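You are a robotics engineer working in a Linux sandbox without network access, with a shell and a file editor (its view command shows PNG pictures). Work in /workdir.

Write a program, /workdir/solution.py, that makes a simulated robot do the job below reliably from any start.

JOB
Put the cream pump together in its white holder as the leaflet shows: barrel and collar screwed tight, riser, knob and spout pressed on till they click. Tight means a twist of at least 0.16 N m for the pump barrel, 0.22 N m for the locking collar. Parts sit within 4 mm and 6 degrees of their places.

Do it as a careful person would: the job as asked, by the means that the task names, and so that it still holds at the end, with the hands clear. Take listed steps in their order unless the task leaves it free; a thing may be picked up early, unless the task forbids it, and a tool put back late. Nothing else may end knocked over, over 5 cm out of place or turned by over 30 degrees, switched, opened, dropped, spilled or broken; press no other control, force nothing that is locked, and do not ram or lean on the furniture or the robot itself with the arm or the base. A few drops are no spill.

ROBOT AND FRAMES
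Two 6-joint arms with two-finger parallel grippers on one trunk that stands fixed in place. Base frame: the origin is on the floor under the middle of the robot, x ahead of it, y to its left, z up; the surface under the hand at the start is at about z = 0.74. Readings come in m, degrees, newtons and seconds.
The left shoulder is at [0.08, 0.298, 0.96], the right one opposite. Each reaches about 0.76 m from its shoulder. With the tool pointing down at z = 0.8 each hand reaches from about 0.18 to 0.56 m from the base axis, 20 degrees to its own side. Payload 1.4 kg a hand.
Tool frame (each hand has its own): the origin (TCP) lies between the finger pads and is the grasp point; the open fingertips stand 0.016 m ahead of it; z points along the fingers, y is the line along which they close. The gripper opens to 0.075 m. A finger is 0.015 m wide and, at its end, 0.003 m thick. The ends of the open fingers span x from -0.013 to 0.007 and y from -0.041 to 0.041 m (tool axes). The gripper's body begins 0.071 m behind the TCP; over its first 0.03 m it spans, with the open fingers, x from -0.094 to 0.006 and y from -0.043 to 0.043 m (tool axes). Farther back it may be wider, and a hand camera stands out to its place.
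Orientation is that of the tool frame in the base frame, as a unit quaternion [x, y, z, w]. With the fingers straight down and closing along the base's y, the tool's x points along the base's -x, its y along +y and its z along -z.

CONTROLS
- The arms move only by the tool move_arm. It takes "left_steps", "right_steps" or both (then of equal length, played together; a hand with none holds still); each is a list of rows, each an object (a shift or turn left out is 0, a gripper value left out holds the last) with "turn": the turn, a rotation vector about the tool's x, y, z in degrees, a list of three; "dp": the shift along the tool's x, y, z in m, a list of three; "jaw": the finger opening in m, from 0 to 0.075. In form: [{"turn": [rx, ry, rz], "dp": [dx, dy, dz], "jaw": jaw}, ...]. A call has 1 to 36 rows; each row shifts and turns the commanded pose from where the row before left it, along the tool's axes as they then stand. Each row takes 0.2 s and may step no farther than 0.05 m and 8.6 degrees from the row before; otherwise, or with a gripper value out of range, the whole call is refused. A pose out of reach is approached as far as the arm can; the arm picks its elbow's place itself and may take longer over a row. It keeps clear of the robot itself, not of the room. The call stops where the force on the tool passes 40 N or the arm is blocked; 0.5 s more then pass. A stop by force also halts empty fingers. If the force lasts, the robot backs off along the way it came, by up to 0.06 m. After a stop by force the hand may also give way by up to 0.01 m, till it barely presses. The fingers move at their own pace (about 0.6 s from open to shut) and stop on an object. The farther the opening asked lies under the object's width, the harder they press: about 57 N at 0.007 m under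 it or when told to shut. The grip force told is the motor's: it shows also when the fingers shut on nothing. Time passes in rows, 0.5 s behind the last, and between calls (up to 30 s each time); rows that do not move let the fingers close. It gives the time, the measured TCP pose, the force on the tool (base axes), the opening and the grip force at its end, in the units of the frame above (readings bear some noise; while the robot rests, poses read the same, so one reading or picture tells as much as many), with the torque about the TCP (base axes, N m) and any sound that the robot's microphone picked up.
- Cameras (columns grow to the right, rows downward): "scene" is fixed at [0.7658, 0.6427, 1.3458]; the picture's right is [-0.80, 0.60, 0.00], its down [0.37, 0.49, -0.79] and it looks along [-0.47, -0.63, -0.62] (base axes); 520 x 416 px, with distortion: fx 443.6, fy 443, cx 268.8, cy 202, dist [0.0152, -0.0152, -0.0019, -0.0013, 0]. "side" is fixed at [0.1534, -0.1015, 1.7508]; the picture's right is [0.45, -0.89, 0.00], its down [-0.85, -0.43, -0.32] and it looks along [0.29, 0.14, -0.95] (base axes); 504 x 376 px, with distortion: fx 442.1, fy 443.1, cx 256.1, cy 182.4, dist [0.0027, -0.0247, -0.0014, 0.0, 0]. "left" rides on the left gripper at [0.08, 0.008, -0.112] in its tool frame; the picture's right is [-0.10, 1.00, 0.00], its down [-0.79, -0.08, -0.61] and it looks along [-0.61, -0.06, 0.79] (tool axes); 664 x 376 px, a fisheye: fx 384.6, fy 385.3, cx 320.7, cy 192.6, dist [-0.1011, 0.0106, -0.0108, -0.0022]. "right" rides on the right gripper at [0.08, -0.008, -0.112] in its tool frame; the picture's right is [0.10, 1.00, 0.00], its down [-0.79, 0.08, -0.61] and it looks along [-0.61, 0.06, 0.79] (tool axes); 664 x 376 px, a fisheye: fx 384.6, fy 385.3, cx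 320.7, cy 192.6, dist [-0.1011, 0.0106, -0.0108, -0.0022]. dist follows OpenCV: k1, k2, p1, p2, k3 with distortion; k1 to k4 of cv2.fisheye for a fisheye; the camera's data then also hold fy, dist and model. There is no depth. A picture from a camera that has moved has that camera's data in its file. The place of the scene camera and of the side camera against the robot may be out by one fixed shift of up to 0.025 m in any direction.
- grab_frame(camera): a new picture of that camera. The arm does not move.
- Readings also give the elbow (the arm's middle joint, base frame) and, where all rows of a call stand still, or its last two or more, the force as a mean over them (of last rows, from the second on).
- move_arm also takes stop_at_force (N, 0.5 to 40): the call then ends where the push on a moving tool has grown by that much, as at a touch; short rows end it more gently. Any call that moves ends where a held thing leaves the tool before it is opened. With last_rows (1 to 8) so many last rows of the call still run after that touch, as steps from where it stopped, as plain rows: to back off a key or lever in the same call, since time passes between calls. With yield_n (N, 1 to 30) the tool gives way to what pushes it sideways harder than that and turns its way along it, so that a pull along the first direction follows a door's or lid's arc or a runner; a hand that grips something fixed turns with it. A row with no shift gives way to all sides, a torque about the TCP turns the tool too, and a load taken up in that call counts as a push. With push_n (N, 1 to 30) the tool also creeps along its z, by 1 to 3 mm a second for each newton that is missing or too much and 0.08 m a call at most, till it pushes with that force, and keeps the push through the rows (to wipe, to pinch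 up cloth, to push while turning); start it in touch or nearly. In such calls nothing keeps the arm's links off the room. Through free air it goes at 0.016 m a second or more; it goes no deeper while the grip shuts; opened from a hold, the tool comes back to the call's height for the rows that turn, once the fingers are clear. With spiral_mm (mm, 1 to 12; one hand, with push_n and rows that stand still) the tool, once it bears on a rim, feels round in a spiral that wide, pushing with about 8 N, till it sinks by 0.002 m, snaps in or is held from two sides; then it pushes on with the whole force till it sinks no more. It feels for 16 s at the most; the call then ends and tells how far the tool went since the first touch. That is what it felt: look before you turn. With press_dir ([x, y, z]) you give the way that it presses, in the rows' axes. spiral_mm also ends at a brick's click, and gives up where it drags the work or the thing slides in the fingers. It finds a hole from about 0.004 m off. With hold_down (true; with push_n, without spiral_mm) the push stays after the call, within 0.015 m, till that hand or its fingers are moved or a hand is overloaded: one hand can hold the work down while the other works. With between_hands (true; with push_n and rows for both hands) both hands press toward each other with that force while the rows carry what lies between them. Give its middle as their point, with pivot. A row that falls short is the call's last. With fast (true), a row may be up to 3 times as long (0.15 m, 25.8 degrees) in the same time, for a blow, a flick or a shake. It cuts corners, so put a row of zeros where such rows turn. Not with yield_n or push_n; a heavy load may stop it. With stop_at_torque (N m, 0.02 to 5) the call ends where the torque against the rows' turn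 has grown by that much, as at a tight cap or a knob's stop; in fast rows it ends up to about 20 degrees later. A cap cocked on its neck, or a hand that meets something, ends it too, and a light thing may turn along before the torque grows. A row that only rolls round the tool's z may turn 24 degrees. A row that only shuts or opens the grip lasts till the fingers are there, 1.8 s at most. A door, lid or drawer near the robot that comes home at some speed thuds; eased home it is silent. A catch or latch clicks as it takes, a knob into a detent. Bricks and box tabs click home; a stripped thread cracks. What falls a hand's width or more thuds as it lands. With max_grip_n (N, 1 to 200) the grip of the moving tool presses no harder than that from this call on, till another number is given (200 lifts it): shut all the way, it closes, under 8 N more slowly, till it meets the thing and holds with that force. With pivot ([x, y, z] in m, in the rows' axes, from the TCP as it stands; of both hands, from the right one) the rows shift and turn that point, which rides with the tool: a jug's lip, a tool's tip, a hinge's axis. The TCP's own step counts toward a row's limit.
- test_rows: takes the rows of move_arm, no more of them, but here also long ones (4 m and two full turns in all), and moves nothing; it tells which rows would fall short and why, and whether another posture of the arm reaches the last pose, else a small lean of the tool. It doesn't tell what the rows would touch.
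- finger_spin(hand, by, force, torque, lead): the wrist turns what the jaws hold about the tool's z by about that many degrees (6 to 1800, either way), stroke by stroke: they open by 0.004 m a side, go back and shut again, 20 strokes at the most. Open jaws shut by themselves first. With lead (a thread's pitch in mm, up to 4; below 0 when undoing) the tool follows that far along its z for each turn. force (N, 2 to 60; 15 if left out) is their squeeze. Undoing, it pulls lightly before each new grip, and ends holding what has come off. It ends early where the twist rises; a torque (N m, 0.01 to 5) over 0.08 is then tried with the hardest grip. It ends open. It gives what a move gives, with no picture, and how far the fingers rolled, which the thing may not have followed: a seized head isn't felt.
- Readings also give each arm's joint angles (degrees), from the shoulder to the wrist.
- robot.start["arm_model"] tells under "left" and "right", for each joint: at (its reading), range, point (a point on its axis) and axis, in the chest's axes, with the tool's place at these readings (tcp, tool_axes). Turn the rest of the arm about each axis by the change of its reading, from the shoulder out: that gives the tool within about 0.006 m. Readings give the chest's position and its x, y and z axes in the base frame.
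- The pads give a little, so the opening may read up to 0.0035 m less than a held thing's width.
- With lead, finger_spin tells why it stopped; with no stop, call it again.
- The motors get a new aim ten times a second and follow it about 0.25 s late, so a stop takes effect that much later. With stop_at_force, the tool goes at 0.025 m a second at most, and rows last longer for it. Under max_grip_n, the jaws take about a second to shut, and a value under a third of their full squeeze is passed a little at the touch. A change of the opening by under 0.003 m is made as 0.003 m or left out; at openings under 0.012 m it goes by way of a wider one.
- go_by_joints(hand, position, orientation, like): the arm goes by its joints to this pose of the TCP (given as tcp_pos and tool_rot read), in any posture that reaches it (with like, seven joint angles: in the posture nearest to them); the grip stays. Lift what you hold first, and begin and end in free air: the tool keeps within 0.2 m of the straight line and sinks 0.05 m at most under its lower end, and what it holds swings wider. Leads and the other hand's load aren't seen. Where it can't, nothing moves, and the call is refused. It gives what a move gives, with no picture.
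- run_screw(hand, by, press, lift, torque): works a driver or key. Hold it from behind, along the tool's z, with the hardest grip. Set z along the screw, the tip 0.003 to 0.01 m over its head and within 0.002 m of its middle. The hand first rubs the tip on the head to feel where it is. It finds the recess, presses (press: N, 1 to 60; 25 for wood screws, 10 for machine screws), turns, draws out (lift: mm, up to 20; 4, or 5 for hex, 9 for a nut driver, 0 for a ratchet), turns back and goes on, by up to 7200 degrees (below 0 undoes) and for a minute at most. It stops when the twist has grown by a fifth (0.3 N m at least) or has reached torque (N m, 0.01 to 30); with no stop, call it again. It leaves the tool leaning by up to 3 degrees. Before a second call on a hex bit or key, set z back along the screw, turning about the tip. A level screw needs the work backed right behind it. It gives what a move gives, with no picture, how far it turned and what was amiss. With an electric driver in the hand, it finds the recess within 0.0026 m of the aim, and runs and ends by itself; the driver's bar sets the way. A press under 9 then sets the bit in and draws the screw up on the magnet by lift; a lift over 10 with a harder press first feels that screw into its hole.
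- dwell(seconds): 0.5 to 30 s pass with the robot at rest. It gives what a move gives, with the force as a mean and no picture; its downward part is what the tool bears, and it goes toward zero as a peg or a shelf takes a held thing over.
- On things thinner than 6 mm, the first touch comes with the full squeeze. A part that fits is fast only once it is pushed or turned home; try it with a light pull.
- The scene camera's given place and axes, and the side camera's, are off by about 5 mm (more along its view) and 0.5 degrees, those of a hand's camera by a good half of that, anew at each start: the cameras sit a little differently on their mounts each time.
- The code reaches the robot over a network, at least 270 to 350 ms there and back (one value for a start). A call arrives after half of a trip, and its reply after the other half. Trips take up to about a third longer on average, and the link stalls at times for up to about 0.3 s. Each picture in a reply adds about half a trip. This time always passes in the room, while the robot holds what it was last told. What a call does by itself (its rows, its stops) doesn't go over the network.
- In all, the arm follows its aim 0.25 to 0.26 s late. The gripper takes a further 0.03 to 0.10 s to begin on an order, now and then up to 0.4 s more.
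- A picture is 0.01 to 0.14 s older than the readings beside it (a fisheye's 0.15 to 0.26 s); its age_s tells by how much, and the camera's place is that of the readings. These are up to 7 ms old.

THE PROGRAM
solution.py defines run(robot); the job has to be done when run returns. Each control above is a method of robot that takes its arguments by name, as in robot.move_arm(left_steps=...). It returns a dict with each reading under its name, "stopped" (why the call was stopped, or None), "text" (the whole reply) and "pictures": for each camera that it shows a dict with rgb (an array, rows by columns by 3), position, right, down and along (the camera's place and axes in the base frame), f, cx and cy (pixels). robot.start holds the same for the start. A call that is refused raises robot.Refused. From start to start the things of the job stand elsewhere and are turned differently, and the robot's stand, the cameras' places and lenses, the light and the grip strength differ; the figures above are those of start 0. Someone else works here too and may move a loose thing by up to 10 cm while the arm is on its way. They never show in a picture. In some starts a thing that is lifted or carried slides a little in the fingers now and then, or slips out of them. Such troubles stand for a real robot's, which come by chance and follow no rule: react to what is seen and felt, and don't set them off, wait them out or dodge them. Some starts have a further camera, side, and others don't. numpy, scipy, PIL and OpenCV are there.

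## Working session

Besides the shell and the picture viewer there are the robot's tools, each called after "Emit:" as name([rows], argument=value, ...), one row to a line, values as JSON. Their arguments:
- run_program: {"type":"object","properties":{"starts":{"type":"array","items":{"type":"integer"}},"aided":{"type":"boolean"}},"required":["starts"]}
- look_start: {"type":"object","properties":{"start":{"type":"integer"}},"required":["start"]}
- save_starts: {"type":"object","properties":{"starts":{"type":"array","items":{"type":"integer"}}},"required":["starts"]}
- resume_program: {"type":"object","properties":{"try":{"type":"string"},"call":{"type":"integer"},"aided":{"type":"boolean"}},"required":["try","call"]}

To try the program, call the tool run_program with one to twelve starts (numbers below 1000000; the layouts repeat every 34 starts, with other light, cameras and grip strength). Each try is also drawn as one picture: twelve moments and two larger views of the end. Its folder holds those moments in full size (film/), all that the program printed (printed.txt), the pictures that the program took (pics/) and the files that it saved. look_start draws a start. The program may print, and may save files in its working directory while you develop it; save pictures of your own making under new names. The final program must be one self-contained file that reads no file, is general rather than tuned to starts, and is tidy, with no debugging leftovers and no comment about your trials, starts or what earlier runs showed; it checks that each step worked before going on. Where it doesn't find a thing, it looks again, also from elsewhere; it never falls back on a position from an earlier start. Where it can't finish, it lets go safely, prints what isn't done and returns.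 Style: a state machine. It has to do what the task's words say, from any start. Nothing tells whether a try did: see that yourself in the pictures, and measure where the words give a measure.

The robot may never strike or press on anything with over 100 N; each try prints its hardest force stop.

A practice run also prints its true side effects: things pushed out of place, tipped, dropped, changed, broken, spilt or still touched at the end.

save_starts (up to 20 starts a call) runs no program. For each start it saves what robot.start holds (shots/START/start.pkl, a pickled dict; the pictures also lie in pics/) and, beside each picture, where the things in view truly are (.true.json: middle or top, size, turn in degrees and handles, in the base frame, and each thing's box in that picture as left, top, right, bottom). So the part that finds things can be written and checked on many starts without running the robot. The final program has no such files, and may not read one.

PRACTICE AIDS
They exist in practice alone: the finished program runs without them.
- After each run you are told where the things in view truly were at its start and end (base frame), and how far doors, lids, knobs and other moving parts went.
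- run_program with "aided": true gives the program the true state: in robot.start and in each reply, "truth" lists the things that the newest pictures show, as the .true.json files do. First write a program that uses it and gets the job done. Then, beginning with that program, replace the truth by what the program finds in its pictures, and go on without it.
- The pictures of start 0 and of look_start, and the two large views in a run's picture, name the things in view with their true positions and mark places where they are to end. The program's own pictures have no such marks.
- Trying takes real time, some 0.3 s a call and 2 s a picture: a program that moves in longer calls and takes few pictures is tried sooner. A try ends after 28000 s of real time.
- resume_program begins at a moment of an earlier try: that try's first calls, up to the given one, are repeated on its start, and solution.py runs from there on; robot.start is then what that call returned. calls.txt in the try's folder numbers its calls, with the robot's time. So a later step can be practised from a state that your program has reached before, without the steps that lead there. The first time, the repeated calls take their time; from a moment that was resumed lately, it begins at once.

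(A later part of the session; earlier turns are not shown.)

```bash
cd /workdir && ls && wc -l src/*.py
```

```text
## ctx13
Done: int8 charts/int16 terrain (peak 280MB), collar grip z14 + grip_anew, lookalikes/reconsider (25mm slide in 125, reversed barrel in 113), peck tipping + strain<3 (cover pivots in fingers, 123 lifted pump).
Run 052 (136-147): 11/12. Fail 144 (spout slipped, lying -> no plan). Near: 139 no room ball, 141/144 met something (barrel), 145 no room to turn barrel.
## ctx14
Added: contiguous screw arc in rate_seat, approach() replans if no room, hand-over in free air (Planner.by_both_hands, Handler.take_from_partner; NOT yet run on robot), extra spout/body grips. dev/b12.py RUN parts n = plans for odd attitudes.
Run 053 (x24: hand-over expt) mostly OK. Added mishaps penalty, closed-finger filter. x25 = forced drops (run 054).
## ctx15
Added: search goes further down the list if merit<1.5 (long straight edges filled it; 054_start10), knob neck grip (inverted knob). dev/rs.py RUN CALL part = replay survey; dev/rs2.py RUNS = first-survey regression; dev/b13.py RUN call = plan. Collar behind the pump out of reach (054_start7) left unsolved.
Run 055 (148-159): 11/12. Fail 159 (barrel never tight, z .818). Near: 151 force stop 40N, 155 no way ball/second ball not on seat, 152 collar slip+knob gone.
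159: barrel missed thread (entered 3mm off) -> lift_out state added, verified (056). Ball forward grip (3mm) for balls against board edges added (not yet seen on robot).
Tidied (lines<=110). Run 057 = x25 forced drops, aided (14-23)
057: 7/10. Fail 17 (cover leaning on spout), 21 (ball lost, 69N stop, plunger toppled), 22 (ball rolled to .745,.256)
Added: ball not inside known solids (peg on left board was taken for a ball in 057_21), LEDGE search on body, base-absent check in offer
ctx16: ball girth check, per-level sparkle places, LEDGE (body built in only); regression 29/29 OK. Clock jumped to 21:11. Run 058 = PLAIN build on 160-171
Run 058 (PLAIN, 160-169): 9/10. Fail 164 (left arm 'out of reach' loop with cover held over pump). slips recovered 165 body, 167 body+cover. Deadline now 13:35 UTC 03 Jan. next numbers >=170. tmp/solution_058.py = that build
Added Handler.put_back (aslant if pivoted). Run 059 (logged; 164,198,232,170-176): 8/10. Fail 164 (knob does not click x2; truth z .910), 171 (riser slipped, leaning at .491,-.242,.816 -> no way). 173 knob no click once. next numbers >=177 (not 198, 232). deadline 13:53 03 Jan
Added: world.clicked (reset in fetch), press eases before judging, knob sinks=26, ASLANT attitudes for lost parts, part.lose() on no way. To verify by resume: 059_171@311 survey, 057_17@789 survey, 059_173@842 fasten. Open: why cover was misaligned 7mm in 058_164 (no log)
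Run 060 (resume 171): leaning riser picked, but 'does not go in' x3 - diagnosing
build.sh
dev
kin.py
pics
runs
shots
solution.py
src
start0
tmp
truth.py
up.py
   101 src/00_head.py
   205 src/10_shapes.py
    58 src/15_models.py
   129 src/20_camera.py
    84 src/25_fit.py
   228 src/30_belief.py
   112 src/35_hand.py
    81 src/38_terrain.py
   136 src/40_world.py
   215 src/50_arm.py
   156 src/55_grasp.py
   428 src/60_search.py
    33 src/65_steps.py
   218 src/68_plan.py
   214 src/70_cell.py
   285 src/72_join.py
   181 src/80_job.py
  2864 total
```

View /workdir/tmp/a.png

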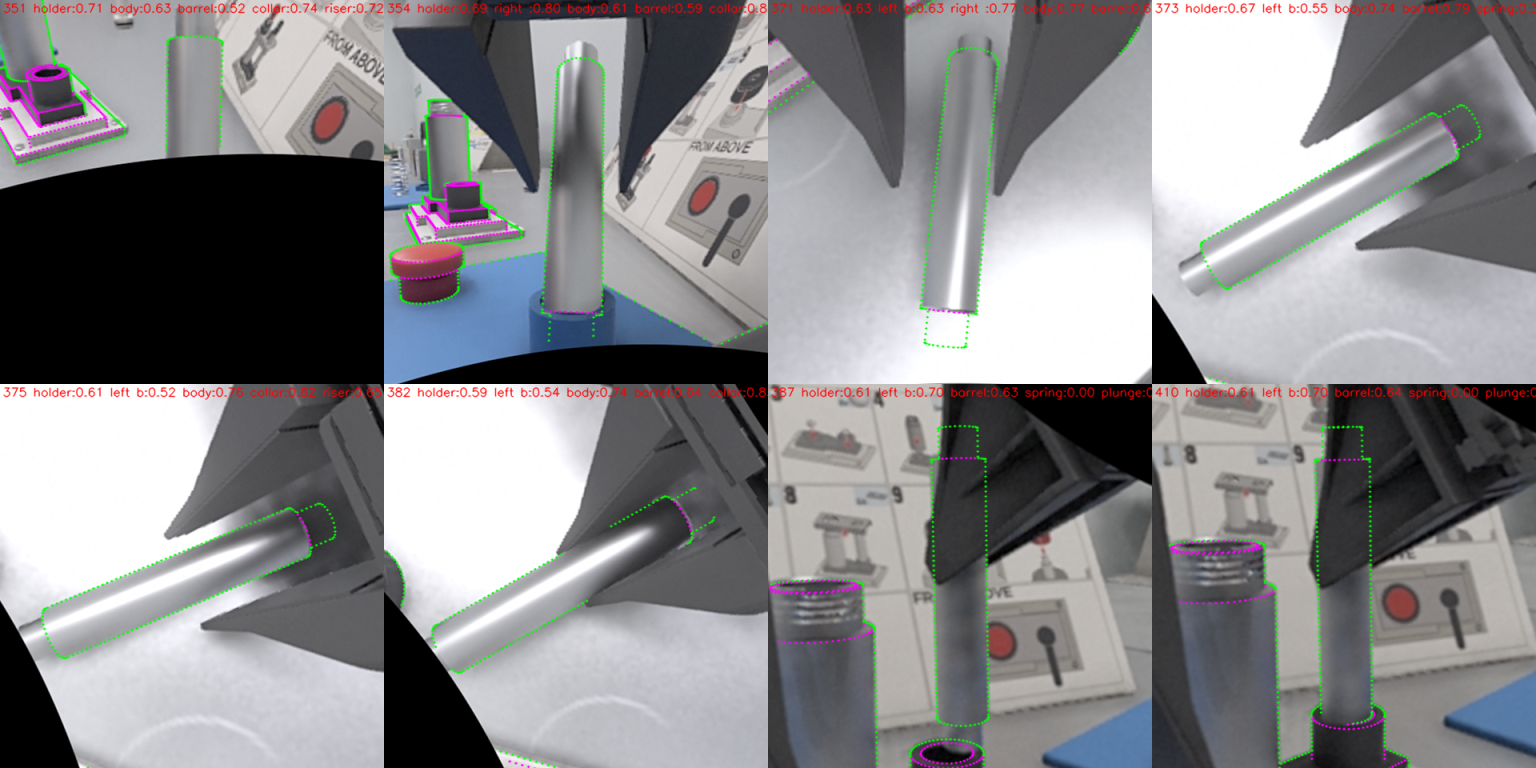

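```bash
cd /workdir && cat src/30_belief.py src/40_world.py
```

```text
# ---------------------------------------------------------------------------------------------
# What the robot believes: a tree of uncertain frames under one Kalman filter.
# ---------------------------------------------------------------------------------------------

def spread(turn, shift):
    """Standard deviations of a twist, from degrees and millimetres (one value or three each)."""
    return np.r_[np.broadcast_to(turn, 3) * DEG, np.broadcast_to(shift, 3) * MM]


def seen(origin, target):
    return inverse(origin.pose()) @ target.pose()


class Belief:
    def __init__(self):
        self.covariance = np.zeros((0, 0))
        self.members = []

    def enrol(self, member, deviations):
        size = len(self.covariance)
        self.covariance = np.pad(self.covariance, (0, len(deviations)))
        self.covariance[size:, size:] = np.diag(np.square(deviations))
        self.members.append(member)
        return slice(size, size + len(deviations))

    def dismiss(self, count):
        """Forgets the members that came last."""
        del self.members[len(self.members) - count:]
        size = self.members[-1].part.stop
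        self.covariance = self.covariance[:size, :size].copy()

    def rewrite(self, part, rows, noise):
        """Makes a part of the state a linear function of the old state, plus noise."""
        self.covariance[part] = rows @ self.covariance
        self.covariance[:, part] = self.covariance @ rows.T
        self.covariance[part, part] += noise

    def rows(self, part):
        return np.eye(part.stop - part.start, len(self.covariance), part.start)

    @staticmethod
    def between(origin, target):
        """The pose of one frame in another, and how it depends on the state."""
        relative = seen(origin, target)
        return relative, target.jacobian() - adjoint(inverse(relative)) @ origin.jacobian()

    def constrain(self, rows, deviation):
        """Takes in that these functions of the state are right to within `deviation`."""
        cross = self.covariance @ rows.T
        self.covariance -= cross @ np.linalg.solve(rows @ cross + deviation ** 2 * np.eye(len(rows)), cross.T)

    def observe(self, pairs, fits, slack, wobble):
        """Takes in fits of one frame's pose in another. `slack` is the covariance of what the fits
        may be wrong by, and `wobble` one of the state that is added if they come as a surprise."""
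        information = block_diag(*(fit.information for fit in fits))
        rows = np.vstack([self.between(*pair)[1] for pair in pairs])

        def misses():
            return np.concatenate([to_twist(inverse(seen(*pair)) @ fit.relative)
                                   for pair, fit in zip(pairs, fits)])

        for scale in (0, 1, 4, 16):
            cross = (self.covariance + scale * wobble) @ rows.T
            gain = np.linalg.solve(np.eye(len(rows)) + information @ (rows @ cross + slack), information)
            if misses() @ gain @ misses() < 10 + 1.5 * len(rows):
                break
        moved = np.zeros(len(cross))
        for _ in range(2):
            step = cross @ gain @ (misses() + rows @ moved) - moved
            moved += step
            for member in self.members:
                member.nudge(step[member.part])
        shrink = cross @ gain @ cross.T
        self.covariance += scale * wobble - (shrink + shrink.T) / 2


class Frame:
    def __init__(self, belief, parent, local, deviations):
        self.belief, self.parent, self.local = belief, parent, local
        self.part = belief.enrol(self, deviations)

    def pose(self):
        return self.parent.pose() @ self.local if self.parent else self.local

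    def jacobian(self):
        rows = self.belief.rows(self.part)
        return rows + adjoint(inverse(self.local)) @ self.parent.jacobian() if self.parent else rows

    def nudge(self, step):
        self.local = self.local @ from_twist(step)

    def reset(self, parent, local):
        """Puts the frame somewhere new and forgets what was known of it."""
        self.parent, self.local = parent, local
        self.belief.rewrite(self.part, 0 * self.belief.rows(self.part), 0)

    def attach(self, parent):
        """Hands the frame over to another parent where it stands."""
        local, rows = (self.belief.between(parent, self) if parent
                       else (self.pose(), self.jacobian()))
        self.parent, self.local = parent, local
        self.belief.rewrite(self.part, rows, 0)

    def move_axes(self, move):
        self.local = self.local @ move
        self.belief.rewrite(self.part, adjoint(inverse(move)) @ self.belief.rows(self.part), 0)

    def unseen_move(self, deviations, pivot):
        """The covariance of a move told in the axes of `pivot`, a pose in the base frame."""
        rates = self.belief.rows(self.part).T @ adjoint(inverse(self.pose()) @ pivot) * deviations
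        return rates @ rates.T

    def loosen(self, deviations, pivot):
        self.belief.covariance += self.unseen_move(deviations, pivot)


class Thing(Frame):
    def __init__(self, belief, name, shape):
        super().__init__(belief, None, np.eye(4), np.zeros(6))
        self.name, self.shape, self.known, self.missed_at = name, shape, False, []

    def lose(self):
        """It isn't where it was believed to be."""
        self.missed_at.append(self.pose())
        self.reset(None, self.pose())
        self.known = False

    def centre(self):
        return carry(self.pose(), self.shape.centre)

    def landmarks(self):
        return carry(self.pose(), self.shape.skin[::1 + len(self.shape.skin) // 30])

    def doubt(self, turn, shift):
        """Allows for a move about the thing's centre (degrees and millimetres, base axes)."""
        self.loosen(spread(turn, shift), shifted(*self.centre()))

    def straighten(self):
        """Turns the axes of a round thing about its own z so that x is level."""
        place = self.pose()
        if self.shape is BALL:
            self.move_axes(about(BALL.centre, pose(place[:3, :3].T)))
        elif self.shape in SYMMETRIC:
            self.move_axes(turned(EZ, np.arctan2(-place[2, 0], place[2, 1])))

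    def lookalikes(self):
        """Moves, in its own axes, after which much of its outline would still fit: a held thing
        may have slid down between the pads, and a loose one may lie end for end."""
        if self.held() and self.shape is not BALL:
            across = self.parent.pose()[:3, 1]
            down = unit(across * across[2] - EZ) @ self.pose()[:3, :3]
            return [shifted(*down * slide * MM) for slide in range(5, 31, 5)]
        if self.parent or self.shape in (BALL, SPRING):
            return []
        return [about(self.shape.centre, turned(EX if self.shape in SYMMETRIC else EZ, np.pi))]

    def held(self):
        return isinstance(self.parent, Hand)

    def height_doubt(self):
        return np.sqrt(np.diag(self.belief.covariance)[self.part][5])

    def wobble(self):
        """A small move that may have come about unseen."""
        if self.held():
            return self.unseen_move(spread((0.5, 1.5, 0.5), (0.7, 0.1, 0.7)), self.parent.pose())
        deviations = spread((0.3, 0.3, 1), (1, 1, 0.3)) * (self.shape is not HOLDER)
        return self.unseen_move(deviations, shifted(*self.centre()))


# The arm: swing about the upright, shoulder, elbow, wrist pitch, wrist yaw and roll.
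SHOULDER_OUT, UPPER_ARM, FOREARM, WRIST = 0.02, 0.264, np.hypot(0.06, 0.245), 0.0741
AXES = (2, 1, 1, 1, 0, 2)
ELBOW_BEND = np.arctan2(0.06, 0.245)
TOOL = np.array([0.044, 0, 0.1663])
LOWEST = np.array([-148, -88, 14, -85, -85, -118]) * DEG
HIGHEST = np.array([148, 118, 175, 85, 85, 118]) * DEG
STIFFNESS = np.array([6, 6, 8, 1.2, 0.4, 0.2]) / DEG       # N m per radian


class Kinematics:
    def __init__(self, base):
        self.base = base

    def links(self, joints):
        """A frame on the axis of each joint, turned with it, and last the tool's."""
        shifts = [0, EX * SHOULDER_OUT, EZ * UPPER_ARM, (-0.06, 0, 0.245), EZ * WRIST, 0]
        frames = [self.base]
        for axis, shift, angle in zip(AXES, shifts, np.moveaxis(joints, -1, 0)):
            step, i, j = np.tile(np.eye(4), angle.shape + (1, 1)), (axis + 1) % 3, (axis + 2) % 3
            step[..., i, i] = step[..., j, j] = np.cos(angle)
            step[..., j, i], step[..., i, j], step[..., :3, 3] = np.sin(angle), -np.sin(angle), shift
            frames.append(frames[-1] @ step)
        return frames[1:] + [frames[-1] @ pose(shift=TOOL)]

    def forward(self, joints):
        return self.links(joints)[-1]

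    def rates(self, joints):
        """The tool's twist for a turn of each joint."""
        *frames, tool = self.links(joints)
        frames = inverse(tool) @ np.array(frames)
        axes = frames[range(6), :3, AXES]
        return np.c_[axes, np.cross(frames[:, :3, 3], axes)].T

    def solve(self, tools, too_far=np.nan):
        """Joint angles for one tool pose or an array of them. `too_far` stands for the elbow's bend
        where there is none."""
        tools = inverse(self.base) @ tools
        turn = tools[..., :3, :3]
        x, y, z = np.moveaxis(tools[..., :3, 3] - turn @ TOOL, -1, 0)
        swung = np.arctan2(y, x)
        cos, sin = np.cos(swung)[..., None], np.sin(swung)[..., None]
        outward = cos * turn[..., 0, :] + sin * turn[..., 1, :]
        sideways = cos * turn[..., 1, :] - sin * turn[..., 0, :]
        pitch = np.arctan2(outward[..., 2], turn[..., 2, 2]) % (2 * np.pi)
        out = np.hypot(x, y) - SHOULDER_OUT - WRIST * np.sin(pitch)
        up = z - WRIST * np.cos(pitch)
        bend = (out ** 2 + up ** 2 - UPPER_ARM ** 2 - FOREARM ** 2) / (2 * UPPER_ARM * FOREARM)
        bend = np.where(abs(bend) < 1, np.arccos(np.clip(bend, -1, 1)), too_far)
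        shoulder = np.arctan2(out, up) - np.arctan2(FOREARM * np.sin(bend),
                                                    UPPER_ARM + FOREARM * np.cos(bend))
        elbow = bend + ELBOW_BEND
        return np.stack([swung, shoulder, elbow, pitch - shoulder - elbow,
                         -np.arcsin(np.clip(sideways[..., 2], -1, 1)),
                         np.arctan2(sideways[..., 0], sideways[..., 1])], -1)


SHAPES = {"holder": HOLDER, "left board": BOARD, "right board": BOARD, "leaflet": LEAFLET,
          "body": BODY, "first ball": BALL, "second ball": BALL, "barrel": BARREL, "riser": RISER,
          "spring": SPRING, "plunger": PLUNGER, "cover": COVER, "collar": COLLAR, "knob": KNOB,
          "spout": SPOUT}
FITTINGS = {"left board": LEFT_RESTS, "right board": RIGHT_RESTS, "holder": SCREWS}
GOOD_FIT = 0.42     # the share of an outline that lies on edges
WORKPLACE = 0.51    # how far the parts may lie to either side of the holder
TABLE_EDGE = 0.24   # how far the table goes on from the holder toward the robot


class View:
    """A picture with its camera's frame and the pieces of the robot that may be in it."""

    def __init__(self, world, hand, picture):
        self.hand, self.camera, self.picture = hand, hand.camera, picture
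        back = inverse(hand.camera.pose())
        pieces = hand.pieces()[1:4] + world.other(hand).pieces()
        self.robot = [(shape, back @ place) for shape, place in pieces]

    def keep(self):
        """Gives the view a frame of its own, so that it stays of use when the hand moves on."""
        self.camera = Frame(self.hand.belief, self.camera, np.eye(4), np.zeros(6))
        self.camera.attach(None)
        return self

    def wobble(self):
        if self.camera is self.hand.camera:
            return self.hand.wobble()
        return self.camera.unseen_move(spread(0.2, 1), self.camera.pose())

    def shows(self, thing):
        points = carry(seen(self.camera, thing), thing.shape.skin[::7])
        return (self.picture.shows(self.picture.project(points)) & (length(points) < 0.45)).mean() > 0.1


class World:
    def __init__(self, start):
        self.belief = Belief()
        self.hands = {name: Hand(self.belief, name, start) for name in ("left", "right")}
        self.things = {name: Thing(self.belief, name, shape) for name, shape in SHAPES.items()}
        self.clicked = False        # since the part in hand was fetched

    def known(self):
        return [thing for thing in self.things.values() if thing.known]

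    def loose(self):
        """The parts that aren't built in yet."""
        return [thing for thing in self.things.values() if thing.shape in GRIPS and thing.parent is None]

    def pieces(self, but=()):
        """The shapes of the robot's chest and of the known things, with their poses."""
        things = [thing for thing in self.known() if thing not in but]
        return [(CHEST, np.eye(4)), *((thing.shape, thing.pose()) for thing in things),
                *((FITTINGS[thing.name], thing.pose()) for thing in things if thing.name in FITTINGS)]

    def other(self, hand):
        return self.hands["right" if hand.name == "left" else "left"]

    def middle(self):
        """The y of the middle of this job's place. Others work to both sides of it."""
        return self.things["holder"].pose()[1, 3]

    def ring_offset(self, thing):
        """For a ball in the ring, where it lies from the ring's middle. Otherwise None."""
        offset = thing.centre() - carry(self.things["left board"].pose(), np.r_[RING, 7] * MM)
        return offset * (1, 1, 0) if thing.shape is BALL and length(offset) < 0.013 else None

    def terrain(self, but=(), hand=None):
        """What is in the way: the things, the surroundings and perhaps one hand with its arm."""
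        neighbours = [(NEIGHBOUR, shifted(y=self.middle() + side * (WORKPLACE + 0.21))) for side in (-1, 1)]
        return Terrain([(NECK, np.eye(4)), *neighbours, *self.pieces(but), *(hand.pieces() if hand else ())])

    def screens(self, view, but=()):
        """All that may hide something in a view, in its camera's frame."""
        back, pieces = inverse(view.camera.pose()), self.pieces(but)
        if any(thing.shape is BODY and thing.held() for thing in but):
            pieces.append((POCKET, self.things["holder"].pose()))
        return [(shape, back @ place) for shape, place in pieces] + view.robot

    def fit(self, sights, wobble):
        """Fits things to views all together. Each sight is a view and a thing."""
        guesses = [(view.picture, thing.shape, seen(view.camera, thing), self.screens(view, [thing]))
                   for view, thing in sights]
        rows = np.vstack([self.belief.between(view.camera, thing)[1] for view, thing in sights])
        slack = block_diag(*(slack_of(*guess[1:3]) for guess in guesses))
        return fit_outlines(guesses, rows @ (self.belief.covariance + 6 * wobble) @ rows.T + slack)

    def match(self, sights, wobble):
        """Fits things to views, and learns from those that fit."""
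        fits = self.fit(sights, wobble)
        good = [((view.camera, thing), fit, slack_of(thing.shape, fit.relative))
                for (view, thing), fit in zip(sights, fits) if fit.share > GOOD_FIT]
        if good:
            pairs, good_fits, slacks = zip(*good)
            self.belief.observe(pairs, good_fits, block_diag(*slacks), wobble)
        return fits

    def learn(self, view, *things):
        """Places the camera by the things at rest, and then fits each of these."""
        resting = [thing for thing in self.known() if not thing.held() and thing not in things
                   and thing.shape is not LEAFLET and view.shows(thing)]
        anchors = [thing for thing in resting + list(things) if not thing.held() and thing.shape is not BALL]
        sights = [(view, thing) for thing in anchors]
        fits = dict(zip(anchors, self.match(sights, view.wobble()))) if sights else {}
        for thing in things:
            if thing not in fits or fits[thing].share < GOOD_FIT:
                in_other_hand = thing.held() and thing.parent is not view.hand
                wobble = thing.wobble() + (thing.parent.wobble() if in_other_hand else 0)
                fits[thing], = self.match([(view, thing)], wobble)
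        return [fits[thing] for thing in things]

    def reconsider(self, view, thing):
        """Puts a thing at a pose that may be taken for the believed one, if it fits clearly better."""
        def merit(move):
            thing.move_axes(move)
            fits = self.fit([(view, thing)], 0)
            thing.move_axes(inverse(move))
            return merit_of(fits)

        moves = [np.eye(4), *thing.lookalikes()]
        merits = [merit(move) for move in moves]
        if max(merits) > max(merits[0] + 0.6, 1):
            thing.move_axes(moves[np.argmax(merits)])

    def match_fingers(self, hand, picture):
        """Learns from the fingers in the picture how the camera sits on the hand."""
        jaws = Shape("dark", finger(-1, picture.gap / MM) + finger(1, picture.gap / MM))
        relative, rows = self.belief.between(hand.camera, hand)
        slack = np.diag(spread(0.1, 0.15) ** 2)
        prior = 2 * rows @ self.belief.covariance @ rows.T + slack
        fit, = fit_outlines([(picture, jaws, relative, [(PALM, relative)])], prior)
        if fit.share > 0.4:
            self.belief.observe([(hand.camera, hand)], [fit], slack, 0)
        return fit
```

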